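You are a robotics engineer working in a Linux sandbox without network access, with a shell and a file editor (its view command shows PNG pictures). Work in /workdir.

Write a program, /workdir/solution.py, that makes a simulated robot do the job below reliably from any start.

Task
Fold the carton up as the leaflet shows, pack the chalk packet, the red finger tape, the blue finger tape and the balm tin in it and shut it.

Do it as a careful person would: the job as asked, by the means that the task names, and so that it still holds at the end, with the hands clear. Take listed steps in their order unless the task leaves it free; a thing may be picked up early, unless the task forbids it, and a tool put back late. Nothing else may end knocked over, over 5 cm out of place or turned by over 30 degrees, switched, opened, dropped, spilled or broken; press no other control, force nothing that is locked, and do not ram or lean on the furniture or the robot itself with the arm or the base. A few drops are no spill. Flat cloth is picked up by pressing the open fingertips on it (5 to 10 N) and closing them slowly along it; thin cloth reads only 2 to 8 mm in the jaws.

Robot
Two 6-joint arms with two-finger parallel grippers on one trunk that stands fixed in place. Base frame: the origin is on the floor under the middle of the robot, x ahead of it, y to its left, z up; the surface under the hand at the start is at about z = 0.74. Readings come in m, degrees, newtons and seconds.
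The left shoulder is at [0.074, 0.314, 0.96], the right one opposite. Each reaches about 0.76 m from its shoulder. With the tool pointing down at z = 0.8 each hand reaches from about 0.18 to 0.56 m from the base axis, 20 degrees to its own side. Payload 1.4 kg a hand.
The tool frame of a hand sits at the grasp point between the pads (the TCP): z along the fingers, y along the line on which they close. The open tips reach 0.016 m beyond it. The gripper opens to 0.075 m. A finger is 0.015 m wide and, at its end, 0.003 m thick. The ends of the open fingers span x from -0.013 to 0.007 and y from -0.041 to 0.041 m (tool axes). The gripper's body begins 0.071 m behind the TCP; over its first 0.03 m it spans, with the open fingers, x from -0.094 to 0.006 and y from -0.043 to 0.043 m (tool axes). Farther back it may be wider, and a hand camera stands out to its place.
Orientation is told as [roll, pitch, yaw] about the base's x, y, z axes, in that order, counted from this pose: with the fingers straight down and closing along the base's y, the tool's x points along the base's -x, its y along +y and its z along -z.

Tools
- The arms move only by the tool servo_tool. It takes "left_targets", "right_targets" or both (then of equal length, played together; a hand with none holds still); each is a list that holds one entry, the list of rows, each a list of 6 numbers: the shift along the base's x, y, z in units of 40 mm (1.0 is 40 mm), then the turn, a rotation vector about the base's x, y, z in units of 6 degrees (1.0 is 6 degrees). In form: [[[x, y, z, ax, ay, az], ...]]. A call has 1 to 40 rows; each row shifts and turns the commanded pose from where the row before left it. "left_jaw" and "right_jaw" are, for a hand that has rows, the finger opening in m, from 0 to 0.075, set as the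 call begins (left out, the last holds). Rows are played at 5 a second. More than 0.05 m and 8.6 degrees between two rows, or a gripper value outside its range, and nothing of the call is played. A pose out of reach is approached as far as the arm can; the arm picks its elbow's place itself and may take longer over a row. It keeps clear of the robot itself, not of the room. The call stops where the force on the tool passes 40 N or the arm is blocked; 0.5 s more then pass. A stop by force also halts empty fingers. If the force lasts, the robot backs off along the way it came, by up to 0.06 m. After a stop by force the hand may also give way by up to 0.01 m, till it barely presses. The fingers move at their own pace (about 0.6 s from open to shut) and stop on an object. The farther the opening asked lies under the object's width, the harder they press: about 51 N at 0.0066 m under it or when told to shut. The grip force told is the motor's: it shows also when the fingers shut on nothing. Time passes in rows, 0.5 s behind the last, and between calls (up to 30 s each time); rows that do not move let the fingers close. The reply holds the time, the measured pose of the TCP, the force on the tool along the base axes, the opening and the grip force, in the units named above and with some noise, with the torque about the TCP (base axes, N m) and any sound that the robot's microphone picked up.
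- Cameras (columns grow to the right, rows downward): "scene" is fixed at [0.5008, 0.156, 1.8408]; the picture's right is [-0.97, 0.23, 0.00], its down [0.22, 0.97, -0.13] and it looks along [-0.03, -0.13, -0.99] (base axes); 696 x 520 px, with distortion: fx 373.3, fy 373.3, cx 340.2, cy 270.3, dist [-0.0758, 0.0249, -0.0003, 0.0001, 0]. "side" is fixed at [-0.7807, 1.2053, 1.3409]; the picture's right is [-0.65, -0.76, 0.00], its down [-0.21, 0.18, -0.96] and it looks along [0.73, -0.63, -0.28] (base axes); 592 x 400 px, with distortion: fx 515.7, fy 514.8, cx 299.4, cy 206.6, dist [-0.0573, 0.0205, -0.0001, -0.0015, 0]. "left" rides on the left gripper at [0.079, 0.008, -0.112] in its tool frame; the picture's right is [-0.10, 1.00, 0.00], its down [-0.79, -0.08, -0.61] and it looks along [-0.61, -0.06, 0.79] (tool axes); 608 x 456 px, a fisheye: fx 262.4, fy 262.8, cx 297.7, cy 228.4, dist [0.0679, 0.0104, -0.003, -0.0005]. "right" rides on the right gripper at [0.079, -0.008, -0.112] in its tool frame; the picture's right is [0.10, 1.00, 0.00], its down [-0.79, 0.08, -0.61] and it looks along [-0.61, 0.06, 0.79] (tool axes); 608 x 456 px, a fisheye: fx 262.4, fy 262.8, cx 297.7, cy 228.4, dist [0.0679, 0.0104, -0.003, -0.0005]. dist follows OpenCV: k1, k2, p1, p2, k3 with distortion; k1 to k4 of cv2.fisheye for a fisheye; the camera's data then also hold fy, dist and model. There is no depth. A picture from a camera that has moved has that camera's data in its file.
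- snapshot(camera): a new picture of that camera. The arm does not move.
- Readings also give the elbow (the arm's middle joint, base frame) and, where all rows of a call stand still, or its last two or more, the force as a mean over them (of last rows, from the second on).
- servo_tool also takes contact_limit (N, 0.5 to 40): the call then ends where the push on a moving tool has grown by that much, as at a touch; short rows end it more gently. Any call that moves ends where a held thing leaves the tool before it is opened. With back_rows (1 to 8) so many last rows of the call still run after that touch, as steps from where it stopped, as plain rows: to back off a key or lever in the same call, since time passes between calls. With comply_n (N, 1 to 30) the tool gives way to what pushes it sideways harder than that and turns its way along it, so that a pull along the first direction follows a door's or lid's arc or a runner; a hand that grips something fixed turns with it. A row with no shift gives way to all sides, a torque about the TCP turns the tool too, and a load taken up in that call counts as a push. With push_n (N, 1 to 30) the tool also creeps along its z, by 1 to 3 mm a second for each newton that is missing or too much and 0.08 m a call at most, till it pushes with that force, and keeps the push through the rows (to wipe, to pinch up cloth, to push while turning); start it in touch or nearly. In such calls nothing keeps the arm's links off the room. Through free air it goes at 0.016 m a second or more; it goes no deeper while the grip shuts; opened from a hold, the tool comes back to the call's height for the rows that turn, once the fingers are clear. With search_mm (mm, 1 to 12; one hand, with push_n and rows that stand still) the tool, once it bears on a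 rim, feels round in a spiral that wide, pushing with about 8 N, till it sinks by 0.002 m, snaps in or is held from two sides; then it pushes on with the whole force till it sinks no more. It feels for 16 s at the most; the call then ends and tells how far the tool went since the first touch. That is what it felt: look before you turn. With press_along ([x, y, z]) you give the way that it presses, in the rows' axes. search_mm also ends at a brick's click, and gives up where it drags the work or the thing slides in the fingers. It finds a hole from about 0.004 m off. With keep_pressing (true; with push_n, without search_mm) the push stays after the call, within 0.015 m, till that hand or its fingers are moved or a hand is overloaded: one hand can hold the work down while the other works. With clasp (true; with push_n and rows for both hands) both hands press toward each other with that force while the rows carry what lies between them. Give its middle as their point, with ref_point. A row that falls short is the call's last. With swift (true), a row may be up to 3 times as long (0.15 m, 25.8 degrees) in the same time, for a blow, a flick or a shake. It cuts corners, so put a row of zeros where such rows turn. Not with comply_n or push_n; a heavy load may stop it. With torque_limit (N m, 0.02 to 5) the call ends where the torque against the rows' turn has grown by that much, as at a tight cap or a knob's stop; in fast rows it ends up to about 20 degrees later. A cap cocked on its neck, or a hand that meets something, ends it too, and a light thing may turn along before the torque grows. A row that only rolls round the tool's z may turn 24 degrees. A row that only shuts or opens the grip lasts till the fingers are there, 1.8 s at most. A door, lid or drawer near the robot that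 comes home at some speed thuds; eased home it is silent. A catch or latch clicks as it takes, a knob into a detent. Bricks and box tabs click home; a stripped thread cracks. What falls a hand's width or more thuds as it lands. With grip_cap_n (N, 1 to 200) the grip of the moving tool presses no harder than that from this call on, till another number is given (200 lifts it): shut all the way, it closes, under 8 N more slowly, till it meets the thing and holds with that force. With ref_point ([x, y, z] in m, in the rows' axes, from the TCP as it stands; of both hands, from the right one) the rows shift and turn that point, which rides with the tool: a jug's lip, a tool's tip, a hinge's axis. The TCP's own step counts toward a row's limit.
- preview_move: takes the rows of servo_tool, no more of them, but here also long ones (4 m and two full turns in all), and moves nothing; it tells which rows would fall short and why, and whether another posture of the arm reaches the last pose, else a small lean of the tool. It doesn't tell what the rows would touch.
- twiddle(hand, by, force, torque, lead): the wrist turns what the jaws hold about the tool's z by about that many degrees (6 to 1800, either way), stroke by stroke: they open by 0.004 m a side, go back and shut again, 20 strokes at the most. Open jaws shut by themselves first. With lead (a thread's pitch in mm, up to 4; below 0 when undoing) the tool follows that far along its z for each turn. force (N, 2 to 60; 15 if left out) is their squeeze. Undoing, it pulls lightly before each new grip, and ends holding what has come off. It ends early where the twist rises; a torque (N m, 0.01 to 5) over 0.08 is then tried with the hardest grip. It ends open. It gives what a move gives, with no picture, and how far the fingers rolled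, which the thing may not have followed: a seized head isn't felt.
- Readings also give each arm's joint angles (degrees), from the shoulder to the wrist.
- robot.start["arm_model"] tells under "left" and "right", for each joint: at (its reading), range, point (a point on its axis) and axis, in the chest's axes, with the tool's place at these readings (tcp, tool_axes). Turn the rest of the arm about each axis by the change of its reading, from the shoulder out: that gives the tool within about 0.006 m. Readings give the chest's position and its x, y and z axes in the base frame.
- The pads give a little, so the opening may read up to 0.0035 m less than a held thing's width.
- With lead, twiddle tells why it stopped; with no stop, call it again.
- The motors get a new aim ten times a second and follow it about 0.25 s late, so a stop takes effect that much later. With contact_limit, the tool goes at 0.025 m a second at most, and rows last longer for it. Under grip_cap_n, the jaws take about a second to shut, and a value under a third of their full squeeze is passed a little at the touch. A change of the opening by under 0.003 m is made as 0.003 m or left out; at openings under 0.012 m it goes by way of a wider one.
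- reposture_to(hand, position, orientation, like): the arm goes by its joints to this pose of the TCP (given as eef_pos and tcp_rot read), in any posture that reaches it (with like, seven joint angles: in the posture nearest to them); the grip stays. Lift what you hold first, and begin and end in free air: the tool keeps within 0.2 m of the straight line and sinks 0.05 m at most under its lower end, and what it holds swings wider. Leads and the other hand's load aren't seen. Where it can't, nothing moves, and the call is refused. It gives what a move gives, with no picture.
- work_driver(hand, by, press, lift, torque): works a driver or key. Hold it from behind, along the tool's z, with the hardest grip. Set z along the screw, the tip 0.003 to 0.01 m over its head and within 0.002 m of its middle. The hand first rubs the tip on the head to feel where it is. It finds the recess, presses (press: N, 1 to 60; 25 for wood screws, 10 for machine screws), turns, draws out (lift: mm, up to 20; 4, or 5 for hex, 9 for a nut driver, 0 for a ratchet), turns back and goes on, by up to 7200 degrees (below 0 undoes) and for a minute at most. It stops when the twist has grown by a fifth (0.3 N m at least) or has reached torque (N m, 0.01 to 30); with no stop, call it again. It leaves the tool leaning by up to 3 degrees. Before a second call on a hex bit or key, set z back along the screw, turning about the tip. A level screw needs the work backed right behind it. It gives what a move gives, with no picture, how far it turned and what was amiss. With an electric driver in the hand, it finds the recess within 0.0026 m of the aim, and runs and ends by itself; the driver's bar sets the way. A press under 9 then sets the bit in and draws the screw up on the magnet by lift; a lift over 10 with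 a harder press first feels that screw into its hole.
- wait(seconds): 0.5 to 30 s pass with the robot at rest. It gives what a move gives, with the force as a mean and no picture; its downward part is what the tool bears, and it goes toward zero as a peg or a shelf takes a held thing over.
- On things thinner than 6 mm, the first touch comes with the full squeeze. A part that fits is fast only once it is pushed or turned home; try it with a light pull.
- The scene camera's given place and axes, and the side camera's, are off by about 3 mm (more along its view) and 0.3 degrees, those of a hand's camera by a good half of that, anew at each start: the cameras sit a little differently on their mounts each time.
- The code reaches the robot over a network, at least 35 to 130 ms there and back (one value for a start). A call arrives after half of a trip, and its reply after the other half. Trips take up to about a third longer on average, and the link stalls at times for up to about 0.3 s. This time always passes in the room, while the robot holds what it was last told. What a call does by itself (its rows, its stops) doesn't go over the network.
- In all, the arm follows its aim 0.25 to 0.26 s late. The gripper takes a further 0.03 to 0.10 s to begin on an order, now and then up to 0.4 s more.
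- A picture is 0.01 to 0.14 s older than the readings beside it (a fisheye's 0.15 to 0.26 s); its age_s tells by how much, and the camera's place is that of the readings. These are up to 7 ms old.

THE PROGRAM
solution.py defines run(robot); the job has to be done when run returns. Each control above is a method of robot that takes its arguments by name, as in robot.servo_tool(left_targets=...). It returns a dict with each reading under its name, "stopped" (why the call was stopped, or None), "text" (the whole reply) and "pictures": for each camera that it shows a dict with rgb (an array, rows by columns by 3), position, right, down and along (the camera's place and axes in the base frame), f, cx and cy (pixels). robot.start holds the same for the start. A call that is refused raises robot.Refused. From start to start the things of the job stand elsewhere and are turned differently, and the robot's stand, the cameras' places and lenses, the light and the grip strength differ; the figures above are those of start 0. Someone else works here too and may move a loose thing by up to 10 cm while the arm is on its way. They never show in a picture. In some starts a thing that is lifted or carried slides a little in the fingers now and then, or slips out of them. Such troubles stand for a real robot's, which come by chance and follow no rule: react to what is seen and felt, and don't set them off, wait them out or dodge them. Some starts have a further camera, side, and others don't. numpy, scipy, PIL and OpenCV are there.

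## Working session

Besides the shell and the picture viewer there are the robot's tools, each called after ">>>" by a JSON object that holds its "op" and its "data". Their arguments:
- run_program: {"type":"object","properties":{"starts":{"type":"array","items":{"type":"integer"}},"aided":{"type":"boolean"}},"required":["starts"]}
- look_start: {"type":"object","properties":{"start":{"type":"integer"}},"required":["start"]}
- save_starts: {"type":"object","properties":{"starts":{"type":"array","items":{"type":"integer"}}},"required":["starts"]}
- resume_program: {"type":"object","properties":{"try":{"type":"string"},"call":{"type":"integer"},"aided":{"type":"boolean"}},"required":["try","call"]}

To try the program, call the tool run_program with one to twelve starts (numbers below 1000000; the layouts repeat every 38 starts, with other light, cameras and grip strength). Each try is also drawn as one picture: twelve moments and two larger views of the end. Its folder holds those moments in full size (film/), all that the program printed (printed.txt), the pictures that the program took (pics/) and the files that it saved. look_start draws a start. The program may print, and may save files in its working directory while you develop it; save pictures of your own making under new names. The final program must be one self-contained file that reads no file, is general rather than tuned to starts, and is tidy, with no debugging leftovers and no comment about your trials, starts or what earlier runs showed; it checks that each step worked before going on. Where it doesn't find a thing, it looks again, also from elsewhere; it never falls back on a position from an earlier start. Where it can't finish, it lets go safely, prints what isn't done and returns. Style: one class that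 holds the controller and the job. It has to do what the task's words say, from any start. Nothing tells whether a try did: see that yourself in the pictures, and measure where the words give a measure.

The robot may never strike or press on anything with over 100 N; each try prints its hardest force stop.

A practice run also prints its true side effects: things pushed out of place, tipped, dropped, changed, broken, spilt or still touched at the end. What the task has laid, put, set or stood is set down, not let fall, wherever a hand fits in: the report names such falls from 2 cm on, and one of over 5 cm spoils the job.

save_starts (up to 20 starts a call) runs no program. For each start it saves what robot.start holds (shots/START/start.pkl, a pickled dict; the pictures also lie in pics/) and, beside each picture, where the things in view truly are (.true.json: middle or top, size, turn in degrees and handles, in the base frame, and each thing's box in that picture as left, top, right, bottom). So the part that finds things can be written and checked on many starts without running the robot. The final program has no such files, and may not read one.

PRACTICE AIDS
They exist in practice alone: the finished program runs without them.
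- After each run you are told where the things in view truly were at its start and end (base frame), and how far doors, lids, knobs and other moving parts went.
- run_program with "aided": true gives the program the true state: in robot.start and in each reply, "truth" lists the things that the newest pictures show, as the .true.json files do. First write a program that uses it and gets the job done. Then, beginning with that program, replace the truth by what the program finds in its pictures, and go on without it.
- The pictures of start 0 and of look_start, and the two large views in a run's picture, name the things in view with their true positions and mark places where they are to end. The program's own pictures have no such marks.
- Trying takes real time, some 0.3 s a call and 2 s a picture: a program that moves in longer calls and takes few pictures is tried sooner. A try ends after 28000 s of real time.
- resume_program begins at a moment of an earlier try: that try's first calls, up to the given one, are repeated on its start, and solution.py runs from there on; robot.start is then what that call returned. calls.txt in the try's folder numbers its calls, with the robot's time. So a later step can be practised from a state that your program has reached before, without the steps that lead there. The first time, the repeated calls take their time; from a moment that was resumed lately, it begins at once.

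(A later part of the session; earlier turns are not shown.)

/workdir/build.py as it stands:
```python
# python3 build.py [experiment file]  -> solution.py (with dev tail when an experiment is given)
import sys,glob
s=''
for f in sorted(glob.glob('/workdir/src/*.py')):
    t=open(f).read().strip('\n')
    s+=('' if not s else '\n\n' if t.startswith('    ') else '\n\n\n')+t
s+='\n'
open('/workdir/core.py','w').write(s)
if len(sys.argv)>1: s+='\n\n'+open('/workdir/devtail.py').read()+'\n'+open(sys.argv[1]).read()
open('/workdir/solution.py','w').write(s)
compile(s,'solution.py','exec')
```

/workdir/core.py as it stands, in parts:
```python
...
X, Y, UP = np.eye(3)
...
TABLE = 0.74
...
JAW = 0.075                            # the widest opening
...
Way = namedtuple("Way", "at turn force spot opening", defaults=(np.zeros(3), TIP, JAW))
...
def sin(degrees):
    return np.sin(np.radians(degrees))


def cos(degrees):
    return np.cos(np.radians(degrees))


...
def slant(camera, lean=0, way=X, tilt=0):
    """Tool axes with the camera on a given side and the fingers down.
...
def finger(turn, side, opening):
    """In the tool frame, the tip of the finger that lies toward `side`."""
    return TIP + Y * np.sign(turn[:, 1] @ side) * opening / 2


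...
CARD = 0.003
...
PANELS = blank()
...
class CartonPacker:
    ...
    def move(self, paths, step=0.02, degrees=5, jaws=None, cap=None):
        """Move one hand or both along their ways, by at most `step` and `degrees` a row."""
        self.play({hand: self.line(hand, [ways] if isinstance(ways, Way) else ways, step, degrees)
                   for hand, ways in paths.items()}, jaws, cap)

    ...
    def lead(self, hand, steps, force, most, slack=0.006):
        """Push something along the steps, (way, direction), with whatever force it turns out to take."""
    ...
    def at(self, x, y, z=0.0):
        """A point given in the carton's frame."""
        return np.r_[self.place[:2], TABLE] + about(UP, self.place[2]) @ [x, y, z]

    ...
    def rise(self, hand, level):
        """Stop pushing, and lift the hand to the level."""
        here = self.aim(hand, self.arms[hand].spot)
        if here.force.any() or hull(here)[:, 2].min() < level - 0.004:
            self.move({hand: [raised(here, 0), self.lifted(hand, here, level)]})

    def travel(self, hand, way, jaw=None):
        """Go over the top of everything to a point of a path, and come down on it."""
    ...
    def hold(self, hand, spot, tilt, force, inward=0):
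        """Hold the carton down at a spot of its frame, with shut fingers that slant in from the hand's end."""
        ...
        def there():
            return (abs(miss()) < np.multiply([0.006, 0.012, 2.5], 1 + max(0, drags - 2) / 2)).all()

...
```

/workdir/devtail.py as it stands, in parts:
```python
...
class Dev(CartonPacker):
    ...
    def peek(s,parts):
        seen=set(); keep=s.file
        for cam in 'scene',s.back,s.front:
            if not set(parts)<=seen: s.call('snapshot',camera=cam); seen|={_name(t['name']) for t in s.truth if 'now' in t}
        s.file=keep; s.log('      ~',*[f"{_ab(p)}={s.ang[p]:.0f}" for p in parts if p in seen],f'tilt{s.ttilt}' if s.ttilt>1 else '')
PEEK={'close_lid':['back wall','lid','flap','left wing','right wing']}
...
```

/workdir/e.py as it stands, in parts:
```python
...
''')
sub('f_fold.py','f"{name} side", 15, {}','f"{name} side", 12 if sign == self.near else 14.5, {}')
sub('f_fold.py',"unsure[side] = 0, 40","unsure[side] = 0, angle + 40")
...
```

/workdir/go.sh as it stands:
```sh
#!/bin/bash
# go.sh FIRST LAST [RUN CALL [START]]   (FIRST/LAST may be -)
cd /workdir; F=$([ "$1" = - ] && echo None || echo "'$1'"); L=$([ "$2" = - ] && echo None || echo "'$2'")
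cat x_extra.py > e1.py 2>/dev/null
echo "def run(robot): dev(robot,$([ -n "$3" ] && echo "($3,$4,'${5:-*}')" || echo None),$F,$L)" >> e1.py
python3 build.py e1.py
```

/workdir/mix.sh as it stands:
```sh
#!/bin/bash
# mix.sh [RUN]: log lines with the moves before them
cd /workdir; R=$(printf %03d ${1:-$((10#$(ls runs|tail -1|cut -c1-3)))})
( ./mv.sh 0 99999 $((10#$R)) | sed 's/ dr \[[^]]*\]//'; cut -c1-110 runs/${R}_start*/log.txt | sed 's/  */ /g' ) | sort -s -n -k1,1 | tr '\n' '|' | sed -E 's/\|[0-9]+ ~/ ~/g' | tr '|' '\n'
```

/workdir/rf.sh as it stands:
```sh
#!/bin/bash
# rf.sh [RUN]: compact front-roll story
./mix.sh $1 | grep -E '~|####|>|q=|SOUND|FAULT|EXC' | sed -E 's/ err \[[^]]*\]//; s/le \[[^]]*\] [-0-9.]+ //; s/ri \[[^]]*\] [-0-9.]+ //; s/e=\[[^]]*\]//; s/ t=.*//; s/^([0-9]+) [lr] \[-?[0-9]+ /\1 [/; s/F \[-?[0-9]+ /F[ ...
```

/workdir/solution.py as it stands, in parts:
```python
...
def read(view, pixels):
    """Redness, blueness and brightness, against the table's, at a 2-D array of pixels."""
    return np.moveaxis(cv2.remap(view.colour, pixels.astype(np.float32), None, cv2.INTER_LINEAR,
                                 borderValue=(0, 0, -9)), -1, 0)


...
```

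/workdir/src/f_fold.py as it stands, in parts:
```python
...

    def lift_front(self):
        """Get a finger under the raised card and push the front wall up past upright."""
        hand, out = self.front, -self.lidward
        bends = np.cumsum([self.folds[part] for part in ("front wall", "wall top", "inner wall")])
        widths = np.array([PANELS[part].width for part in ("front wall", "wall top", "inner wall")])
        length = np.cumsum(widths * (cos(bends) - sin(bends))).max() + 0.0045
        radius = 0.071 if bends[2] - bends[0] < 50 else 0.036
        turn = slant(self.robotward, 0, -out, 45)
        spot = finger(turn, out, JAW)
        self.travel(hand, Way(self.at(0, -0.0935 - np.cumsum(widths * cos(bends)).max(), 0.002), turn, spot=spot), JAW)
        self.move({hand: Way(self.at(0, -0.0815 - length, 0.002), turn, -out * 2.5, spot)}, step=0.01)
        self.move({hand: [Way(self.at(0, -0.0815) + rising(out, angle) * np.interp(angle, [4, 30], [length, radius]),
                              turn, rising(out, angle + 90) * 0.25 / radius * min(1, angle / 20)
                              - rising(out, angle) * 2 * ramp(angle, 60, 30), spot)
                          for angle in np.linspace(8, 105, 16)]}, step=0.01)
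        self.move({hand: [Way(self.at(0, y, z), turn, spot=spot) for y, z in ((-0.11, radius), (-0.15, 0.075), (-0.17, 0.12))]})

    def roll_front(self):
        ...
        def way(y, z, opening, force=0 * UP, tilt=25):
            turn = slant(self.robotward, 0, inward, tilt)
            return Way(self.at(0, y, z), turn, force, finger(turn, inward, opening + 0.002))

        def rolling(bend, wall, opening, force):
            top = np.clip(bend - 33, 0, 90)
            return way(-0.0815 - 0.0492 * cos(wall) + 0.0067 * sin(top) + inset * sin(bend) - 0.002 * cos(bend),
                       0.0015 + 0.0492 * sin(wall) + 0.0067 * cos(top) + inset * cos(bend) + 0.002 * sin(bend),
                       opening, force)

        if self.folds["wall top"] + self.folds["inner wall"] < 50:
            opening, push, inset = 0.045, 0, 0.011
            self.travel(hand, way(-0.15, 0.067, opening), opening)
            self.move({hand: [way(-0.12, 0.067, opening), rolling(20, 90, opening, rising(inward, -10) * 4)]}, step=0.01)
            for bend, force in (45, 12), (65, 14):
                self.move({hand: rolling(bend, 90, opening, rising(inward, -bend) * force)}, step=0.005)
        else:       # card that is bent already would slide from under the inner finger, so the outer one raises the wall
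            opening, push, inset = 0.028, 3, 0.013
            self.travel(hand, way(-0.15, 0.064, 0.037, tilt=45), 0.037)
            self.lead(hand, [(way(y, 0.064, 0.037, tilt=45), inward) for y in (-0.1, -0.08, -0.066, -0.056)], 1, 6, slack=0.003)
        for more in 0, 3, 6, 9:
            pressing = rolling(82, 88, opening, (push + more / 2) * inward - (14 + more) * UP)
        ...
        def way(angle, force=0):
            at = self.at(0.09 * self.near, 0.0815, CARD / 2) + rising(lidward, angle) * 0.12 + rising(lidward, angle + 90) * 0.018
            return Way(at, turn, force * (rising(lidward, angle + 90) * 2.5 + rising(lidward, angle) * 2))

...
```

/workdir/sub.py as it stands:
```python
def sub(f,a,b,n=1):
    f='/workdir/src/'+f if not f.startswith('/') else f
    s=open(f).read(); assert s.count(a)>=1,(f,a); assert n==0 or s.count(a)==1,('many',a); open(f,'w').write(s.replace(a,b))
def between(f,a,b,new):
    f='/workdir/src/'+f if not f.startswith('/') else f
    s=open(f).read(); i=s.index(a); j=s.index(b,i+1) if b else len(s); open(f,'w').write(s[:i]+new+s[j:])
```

```bash
cd /workdir && cat > e1.py <<'E'
from sub import *
sub('f_fold.py','''    def lift_front(self):
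        """Get a finger under the raised card and push the front wall up past upright."""
        hand, out = self.front, -self.lidward
        bends = np.cumsum([self.folds[part] for part in ("front wall", "wall top", "inner wall")])
        widths = np.array([PANELS[part].width for part in ("front wall", "wall top", "inner wall")])
        length = np.cumsum(widths * (cos(bends) - sin(bends))).max() + 0.0045
        radius = 0.071 if bends[2] - bends[0] < 50 else 0.036
        turn = slant(self.robotward, 0, -out, 45)
        spot = finger(turn, out, JAW)
        self.travel(hand, Way(self.at(0, -0.0935 - np.cumsum(widths * cos(bends)).max(), 0.002), turn, spot=spot), JAW)
''','''    def overhang(self, undercut=0):
        """How far the front wall and what hangs on it reach out, less `undercut` times their height there."""
        parts = "front wall", "wall top", "inner wall"
        bends = np.cumsum([self.folds[part] for part in parts])
        return np.cumsum([PANELS[part].width for part in parts] * (cos(bends) - undercut * sin(bends))).max()

    def lift_front(self):
        """Get a finger under the raised card and push the front wall up past upright."""
        hand, out, length = self.front, -self.lidward, self.overhang(1) + 0.0045
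        radius = 0.071 if self.folds["wall top"] + self.folds["inner wall"] < 50 else 0.036
        turn = slant(self.robotward, 0, -out, 45)
        spot = finger(turn, out, JAW)
        self.travel(hand, Way(self.at(0, -0.0935 - self.overhang(), 0.002), turn, spot=spot), JAW)
''')
sub('f_fold.py','''            self.travel(hand, way(-0.15, 0.067, opening), opening)
''','''            self.travel(hand, way(-0.105 - self.overhang(), 0.067, opening), opening)
''')
E
python3 e1.py; cat > x_extra.py <<'E'
PEEK['roll_front']=['front wall','wall top','inner wall']
E
./go.sh front front 147 827 187; grep -n "fw=4" runs/14[47]_start*/log.txt | grep -v "fw=4[0-9] iw=[4-9]" | sed -E 's/.*start([0-9]+).*q=[0-9.]+/\1/' | tr '\n' ';'
```

```text
160 fw=47 iw=16;161 fw=47 iw=13;162 fw=47 iw=15;164 fw=45 iw=19;167 fw=44 iw=20;168 fw=44 iw=18;169 fw=44 iw=19;172 fw=45 iw=19;175 fw=45 iw=20;176 fw=45 iw=20;177 fw=48 iw=10;178 fw=44 iw=17;179 fw=44 iw=17;180 fw=46 iw=14;183 fw=47 iw=12;184 fw=44 iw=20;185 fw=44 iw=19;187 fw=44 iw=16;188 fw=47 iw=18;189 fw=44 iw=23;195 fw=44 iw=17;209 fw=45 iw=18;213 fw=47 iw=11;216 fw=45 iw=19;
```

>>> {"op": "resume_program", "data": {"try": "runs/147_start187", "call": 827, "aided": true}}

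```text
start 187: the program ran to its end; ended at 978 s after 96 calls; force stops 0; side effects: none; picture: runs/148_start187/film.png
truly, at the start (base frame, m): carton middle [0.439, 0.135, 0.741], turned -180.0 degrees; chalk packet middle [0.459, 0.399, 0.752], turned 58.0 degrees; carton inside top [0.439, 0.133, 0.743], turned -180.0 degrees; finger tape middle [0.362, 0.501, 0.75], turned 177.0 degrees; finger tape middle [0.577, -0.361, 0.75], turned -14.0 degrees; balm tin middle [0.629, -0.209, 0.75], turned 49.0 degrees; carton right front ear middle [0.317, 0.241, 0.741], turned to -0.0 degrees (shut 90.0, open 0.0); carton right side middle [0.318, 0.134, 0.741], turned to 0.0 degrees (shut 90.0, open 0.0); carton front wall middle [0.438, 0.241, 0.741], turned to -0.0 degrees (shut 90.0, open 0.0); carton wall top middle [0.438, 0.269, 0.741], turned to -0.0 degrees (shut 90.0, open 0.0); carton inner wall middle [0.438, 0.296, 0.741], turned to 0.0 degrees (shut 90.0, open 0.0); carton right back ear middle [0.319, 0.028, 0.741], turned to 0.0 degrees (shut 90.0, open 0.0); carton left front ear middle [0.56, 0.243, 0.741], turned to -0.0 degrees (shut 90.0, open 0.0); carton back wall middle [0.44, 0.028, 0.741], turned to -0.0 degrees (shut 90.0, open 0.0); carton left side middle [0.56, 0.135, 0.741], turned to 0.0 degrees (shut 90.0, open 0.0); carton lid flap middle [0.442, -0.169, 0.741], turned to 0.0 degrees (shut 90.0, open 0.0)
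truly, at the end (base frame, m): carton middle [0.431, 0.053, 0.742], turned 179.0 degrees; chalk packet middle [0.459, 0.399, 0.752], turned 58.0 degrees; carton inside top [0.431, 0.051, 0.743], turned 179.0 degrees; finger tape middle [0.362, 0.501, 0.75], turned 177.0 degrees; finger tape middle [0.577, -0.361, 0.75], turned -14.0 degrees; balm tin middle [0.466, -0.342, 0.75], turned 33.0 degrees; carton wall top middle [0.433, 0.131, 0.791], turned to 89.4 degrees (shut 90.0, open 0.0); carton front wall middle [0.433, 0.134, 0.766], turned to 89.4 degrees (shut 90.0, open 0.0); carton inner wall middle [0.432, 0.127, 0.766], turned to 89.8 degrees (shut 90.0, open 0.0); carton right front ear middle [0.366, 0.132, 0.765], turned to 89.6 degrees (shut 90.0, open 0.0); carton left front ear middle [0.5, 0.13, 0.766], turned to 89.6 degrees (shut 90.0, open 0.0); carton right side middle [0.335, 0.055, 0.766], turned to 91.1 degrees (shut 90.0, open 0.0); carton left side middle [0.528, 0.051, 0.766], turned to 90.0 degrees (shut 90.0, open 0.0); carton lid flap middle [0.425, -0.251, 0.742], turned to 0.0 degrees (shut 90.0, open 0.0); carton right back ear middle [0.361, -0.025, 0.765], turned to 88.5 degrees (shut 90.0, open 0.0); carton left back ear middle [0.498, -0.027, 0.766], turned to 89.3 degrees (shut 90.0, open 0.0)
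truly, parts that move: carton right front ear turns from 90 (shut) to 0 (open) degrees: -0 at the start, -70.6 to 166.3 on the way, 89.6 at the end; carton right side turns from 90 (shut) to 0 (open) degrees: 0 at the start, 0 to 158.3 on the way, 91.1 at the end; carton front wall turns from 90 (shut) to 0 (open) degrees: -0 at the start, -0.1 to 91.4 on the way, 89.4 at the end; carton wall top turns from 90 (shut) to 0 (open) degrees: -0 at the start, -0 to 98 on the way, 89.4 at the end; carton inner wall turns from 90 (shut) to 0 (open) degrees: 0 at the start, -0.2 to 110.1 on the way, 89.8 at the end; carton right back ear turns from 90 (shut) to 0 (open) degrees: 0 at the start, -70.5 to 163.2 on the way, 88.5 at the end; carton left front ear turns from 90 (shut) to 0 (open) degrees: -0 at the start, -37.5 to 165.7 on the way, 89.6 at the end; carton back wall turns from 90 (shut) to 0 (open) degrees: -0 at the start, -0 to 2.6 on the way, -0 at the end
```

```bash
cd /workdir; ./rf.sh 148 | head -70
```

```text
827 #### fold_front
832 q=0.76  rs=97/92 rbe=82/88
832 #### roll_front
838 [-80 69] F[-4 -1] w 44.7 g .0 ~ 90 5 13 
841 [-72 67] F[-8 -8] w 44.7 g .0 ~ 91 19 24 
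844 [-63 57] F[-4 -10] w 45.0 g .7 ~ 91 58 24 
847 [-66 46] F[2 -11] w 45.6 g 2.6 ~ 89 98 24 
850 [-64 46] F[2 -11] w 26.1 g 3.1 ~ 88 98 26 
853 [-57 35] F[1 -11] w 26.1 g 2.9 ~ 88 98 42 
856 [-58 15] F[3 -5] w 26.1 g 1.9 ~ 89 98 60 
859 [-56 8] F[2 -7] w 26.1 g 2.9 ~ 89 98 61 
862 [-74 6] F[1 -2] w 17.7 g 17.2 ~ 89 77 92 
864 [-78 6] F[0 -2] w 9.0 g 18.9 ~ 90 70 110 
866 [-79 7] F[0 -2] w 30.0 g .1 ~ 90 70 108 
869 [-78 19] F[0 1] w 30.0 g .0 ~ 90 70 108 
871 [-78 20] F[0 1] w 9.9 g 10.2 ~ 90 70 109 
874 [-78 4] F[0 -12] w 9.3 g 6.4 ~ 90 77 103 
877 [-80 1] F[0 3] w 9.3 g 6.2 ~ 90 77 103 
879 [-83 1] F[0 3] w 30.3 g .0 ~ 90 78 101 
881 [-87 2] F[-1 3] w 60.3 g .2 ~ 90 78 101 
889 q=0.89  88/90 72/78 72/101 rbe=83/88
889 > press_wall_top
899 SOUND heard: click, click
922 q=0.72  rs=97/91
922 #### end
```

```bash
cd /workdir && cat > x_extra.py <<'E'
def _x(c):
    hand, inward = c.front, c.lidward
    def way(y, z, opening, force=0 * UP, tilt=25):
        turn = slant(c.robotward, 0, inward, tilt)
        return Way(c.at(0, y, z), turn, force, finger(turn, inward, opening + 0.002))
    c.hold(c.back, (0.01 * c.near, 0.01, CARD), 18, 22)
    c.travel(hand, way(-0.15, 0.064, 0.037, tilt=45), 0.037)
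    c.lead(hand, [(way(y, 0.064, 0.037, tilt=45), inward) for y in (-0.1, -0.08, -0.066, -0.056)], 1, 6, slack=0.003)
    c.peek(PEEK['_y'])
    _y(c,hand,way,inward)
def _y(c,hand,way,inward):
    c.move({hand: way(-0.0745, 0.063, 0.008, 3*inward, 40)}, step=0.005, jaws={hand: 0.008})
    for f in 8,14,20,26,32:
        c.move({hand: way(-0.0745, 0.054, 0.008, 3*inward-f*UP, 40)}, step=0.005)
    c.move({hand: way(-0.0745, 0.058, 0.008, 3*inward-3*UP, 40)}, step=0.005)
    c.rise(hand,TABLE+.1); c.peek(PEEK['_y'])
PEEK['_y']=['front wall','wall top','inner wall']
_f0=_flat
def _flat(c): return [('x',lambda:_x(c))]+_f0(c)
E
./go.sh x x 147 867 187
```

```text
(no output)
```

>>> {"op": "resume_program", "data": {"try": "runs/147_start187", "call": 867, "aided": true}}

```text
start 187: the program ran to its end; ended at 963 s after 42 calls; force stops 0; side effects: kit box is still touched; picture: runs/149_start187/film.png
truly, at the start (base frame, m): carton middle [0.439, 0.135, 0.741], turned -180.0 degrees; chalk packet middle [0.459, 0.399, 0.752], turned 58.0 degrees; carton inside top [0.439, 0.133, 0.743], turned -180.0 degrees; finger tape middle [0.362, 0.501, 0.75], turned 177.0 degrees; finger tape middle [0.577, -0.361, 0.75], turned -14.0 degrees; balm tin middle [0.629, -0.209, 0.75], turned 49.0 degrees; carton right front ear middle [0.317, 0.241, 0.741], turned to -0.0 degrees (shut 90.0, open 0.0); carton right side middle [0.318, 0.134, 0.741], turned to 0.0 degrees (shut 90.0, open 0.0); carton front wall middle [0.438, 0.241, 0.741], turned to -0.0 degrees (shut 90.0, open 0.0); carton wall top middle [0.438, 0.269, 0.741], turned to -0.0 degrees (shut 90.0, open 0.0); carton inner wall middle [0.438, 0.296, 0.741], turned to 0.0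 degrees (shut 90.0, open 0.0); carton right back ear middle [0.319, 0.028, 0.741], turned to 0.0 degrees (shut 90.0, open 0.0); carton left front ear middle [0.56, 0.243, 0.741], turned to -0.0 degrees (shut 90.0, open 0.0); carton back wall middle [0.44, 0.028, 0.741], turned to -0.0 degrees (shut 90.0, open 0.0); carton left side middle [0.56, 0.135, 0.741], turned to 0.0 degrees (shut 90.0, open 0.0); carton lid flap middle [0.442, -0.169, 0.741], turned to 0.0 degrees (shut 90.0, open 0.0)
truly, at the end (base frame, m): carton middle [0.431, 0.053, 0.741], turned 179.0 degrees; chalk packet middle [0.459, 0.399, 0.752], turned 58.0 degrees; carton inside top [0.431, 0.051, 0.743], turned 179.0 degrees; finger tape middle [0.362, 0.501, 0.75], turned 177.0 degrees; finger tape middle [0.577, -0.361, 0.75], turned -14.0 degrees; balm tin middle [0.466, -0.342, 0.75], turned 33.0 degrees; carton right back ear middle [0.361, -0.025, 0.765], turned to 88.5 degrees (shut 90.0, open 0.0); carton inner wall middle [0.433, 0.143, 0.795], turned to 76.3 degrees (shut 90.0, open 0.0); carton back wall middle [0.429, -0.053, 0.742], turned to 0.0 degrees (shut 90.0, open 0.0); carton right side middle [0.335, 0.055, 0.766], turned to 91.8 degrees (shut 90.0, open 0.0); carton left back ear middle [0.499, -0.027, 0.766], turned to 89.3 degrees (shut 90.0, open 0.0); carton wall top middle [0.433, 0.165, 0.784], turned to 31.7 degrees (shut 90.0, open 0.0); carton left side middle [0.528, 0.051, 0.766], turned to 89.4 degrees (shut 90.0, open 0.0); carton right front ear middle [0.366, 0.133, 0.765], turned to 88.6 degrees (shut 90.0, open 0.0); carton front wall middle [0.433, 0.15, 0.761], turned to 52.0 degrees (shut 90.0, open 0.0); carton left front ear middle [0.5, 0.131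, 0.766], turned to 88.5 degrees (shut 90.0, open 0.0)
truly, parts that move: carton right front ear turns from 90 (shut) to 0 (open) degrees: -0 at the start, -0 to 90.3 on the way, 88.6 at the end; carton right side turns from 90 (shut) to 0 (open) degrees: 0 at the start, 0 to 91.8 on the way, 91.8 at the end; carton front wall turns from 90 (shut) to 0 (open) degrees: -0 at the start, -0 to 90.6 on the way, 52 at the end; carton wall top turns from 90 (shut) to 0 (open) degrees: -0 at the start, -0 to 58.5 on the way, 31.7 at the end; carton inner wall turns from 90 (shut) to 0 (open) degrees: 0 at the start, 0 to 129.5 on the way, 76.3 at the end; carton right back ear turns from 90 (shut) to 0 (open) degrees: 0 at the start, 0 to 88.5 on the way, 88.5 at the end; carton left front ear turns from 90 (shut) to 0 (open) degrees: -0 at the start, -0 to 93 on the way, 88.5 at the end; carton back wall turns from 90 (shut) to 0 (open) degrees: -0 at the start, -0 to 0.1 on the way, 0 at the end
```

```bash
cd /workdir && ./rf.sh 149 | head -30
```

```text
881 [-59 61] F[-3 0] w 36.9 g .8 ~ 80 31 76 
886 [-63 69] F[0 0] w 7.8 g .0 ~ 58 30 76 
889 [-65 59] F[0 -7] w 7.2 g .1 ~ 52 35 88 
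892 [-64 60] F[0 -13] w 6.9 g .0 ~ 53 35 88 
895 [-63 62] F[0 -19] w 6.6 g .2 ~ 53 35 88 
898 [-63 61] F[0 -25] w 6.0 g .1 ~ 53 35 88 
901 [-62 59] F[0 -31] w 5.7 g .1 ~ 53 35 88 
904 [-64 60] F[1 -1] w 7.8 g .2 ~ 53 35 88 
907 [-68 130] F[2 2] w 7.8 g .0 ~ 52 32 76 
908 #### end
```

```bash
cd /workdir && cat build.py && python3 build.py && wc -l solution.py && python3 -c "import ast;ast.parse(open('solution.py').read());print('ok')" && grep -n -i -E "truth|debug|open\(|pickle|imwrite|start [0-9]|run [0-9]|trial" solution.py | head -20
```

```text
# python3 build.py [experiment file]  -> solution.py (with dev tail when an experiment is given)
import sys,glob
s=''
for f in sorted(glob.glob('/workdir/src/*.py')):
    t=open(f).read().strip('\n')
    s+=('' if not s else '\n\n' if t.startswith('    ') else '\n\n\n')+t
s+='\n'
open('/workdir/core.py','w').write(s)
if len(sys.argv)>1: s+='\n\n'+open('/workdir/devtail.py').read()+'\n'+open(sys.argv[1]).read()
open('/workdir/solution.py','w').write(s)
compile(s,'solution.py','exec')
1905 solution.py
ok
819:        def score(trial):
820:            seen = seek_rims(view, *panel_frames(place, trial), coarse, parts)
821:            change = 0.02 * sum(abs(trial[part] - folds[part]) for part in spans)
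```

```bash
cd /workdir && python3 build.py && cmp solution.py core.py && wc -l solution.py && tail -12 solution.py
```

```text
1905 solution.py

    def press_lid(self):
        """Press the lid home near its front edge."""
        hand, turn = self.back, slant(self.robotward, 0, -self.lidward, 25)
        self.withdraw(self.front)
        self.travel(hand, Way(self.at(0, -0.035, 0.055 + 0.12 * cos(self.folds["lid"] - 4)), turn), 0)
        self.move({hand: Way(self.at(0, -0.035, 0.053), turn, -8 * UP)}, step=0.006)
        self.rise(hand, TABLE + 0.12)


def run(robot):
    CartonPacker(robot).work()
```

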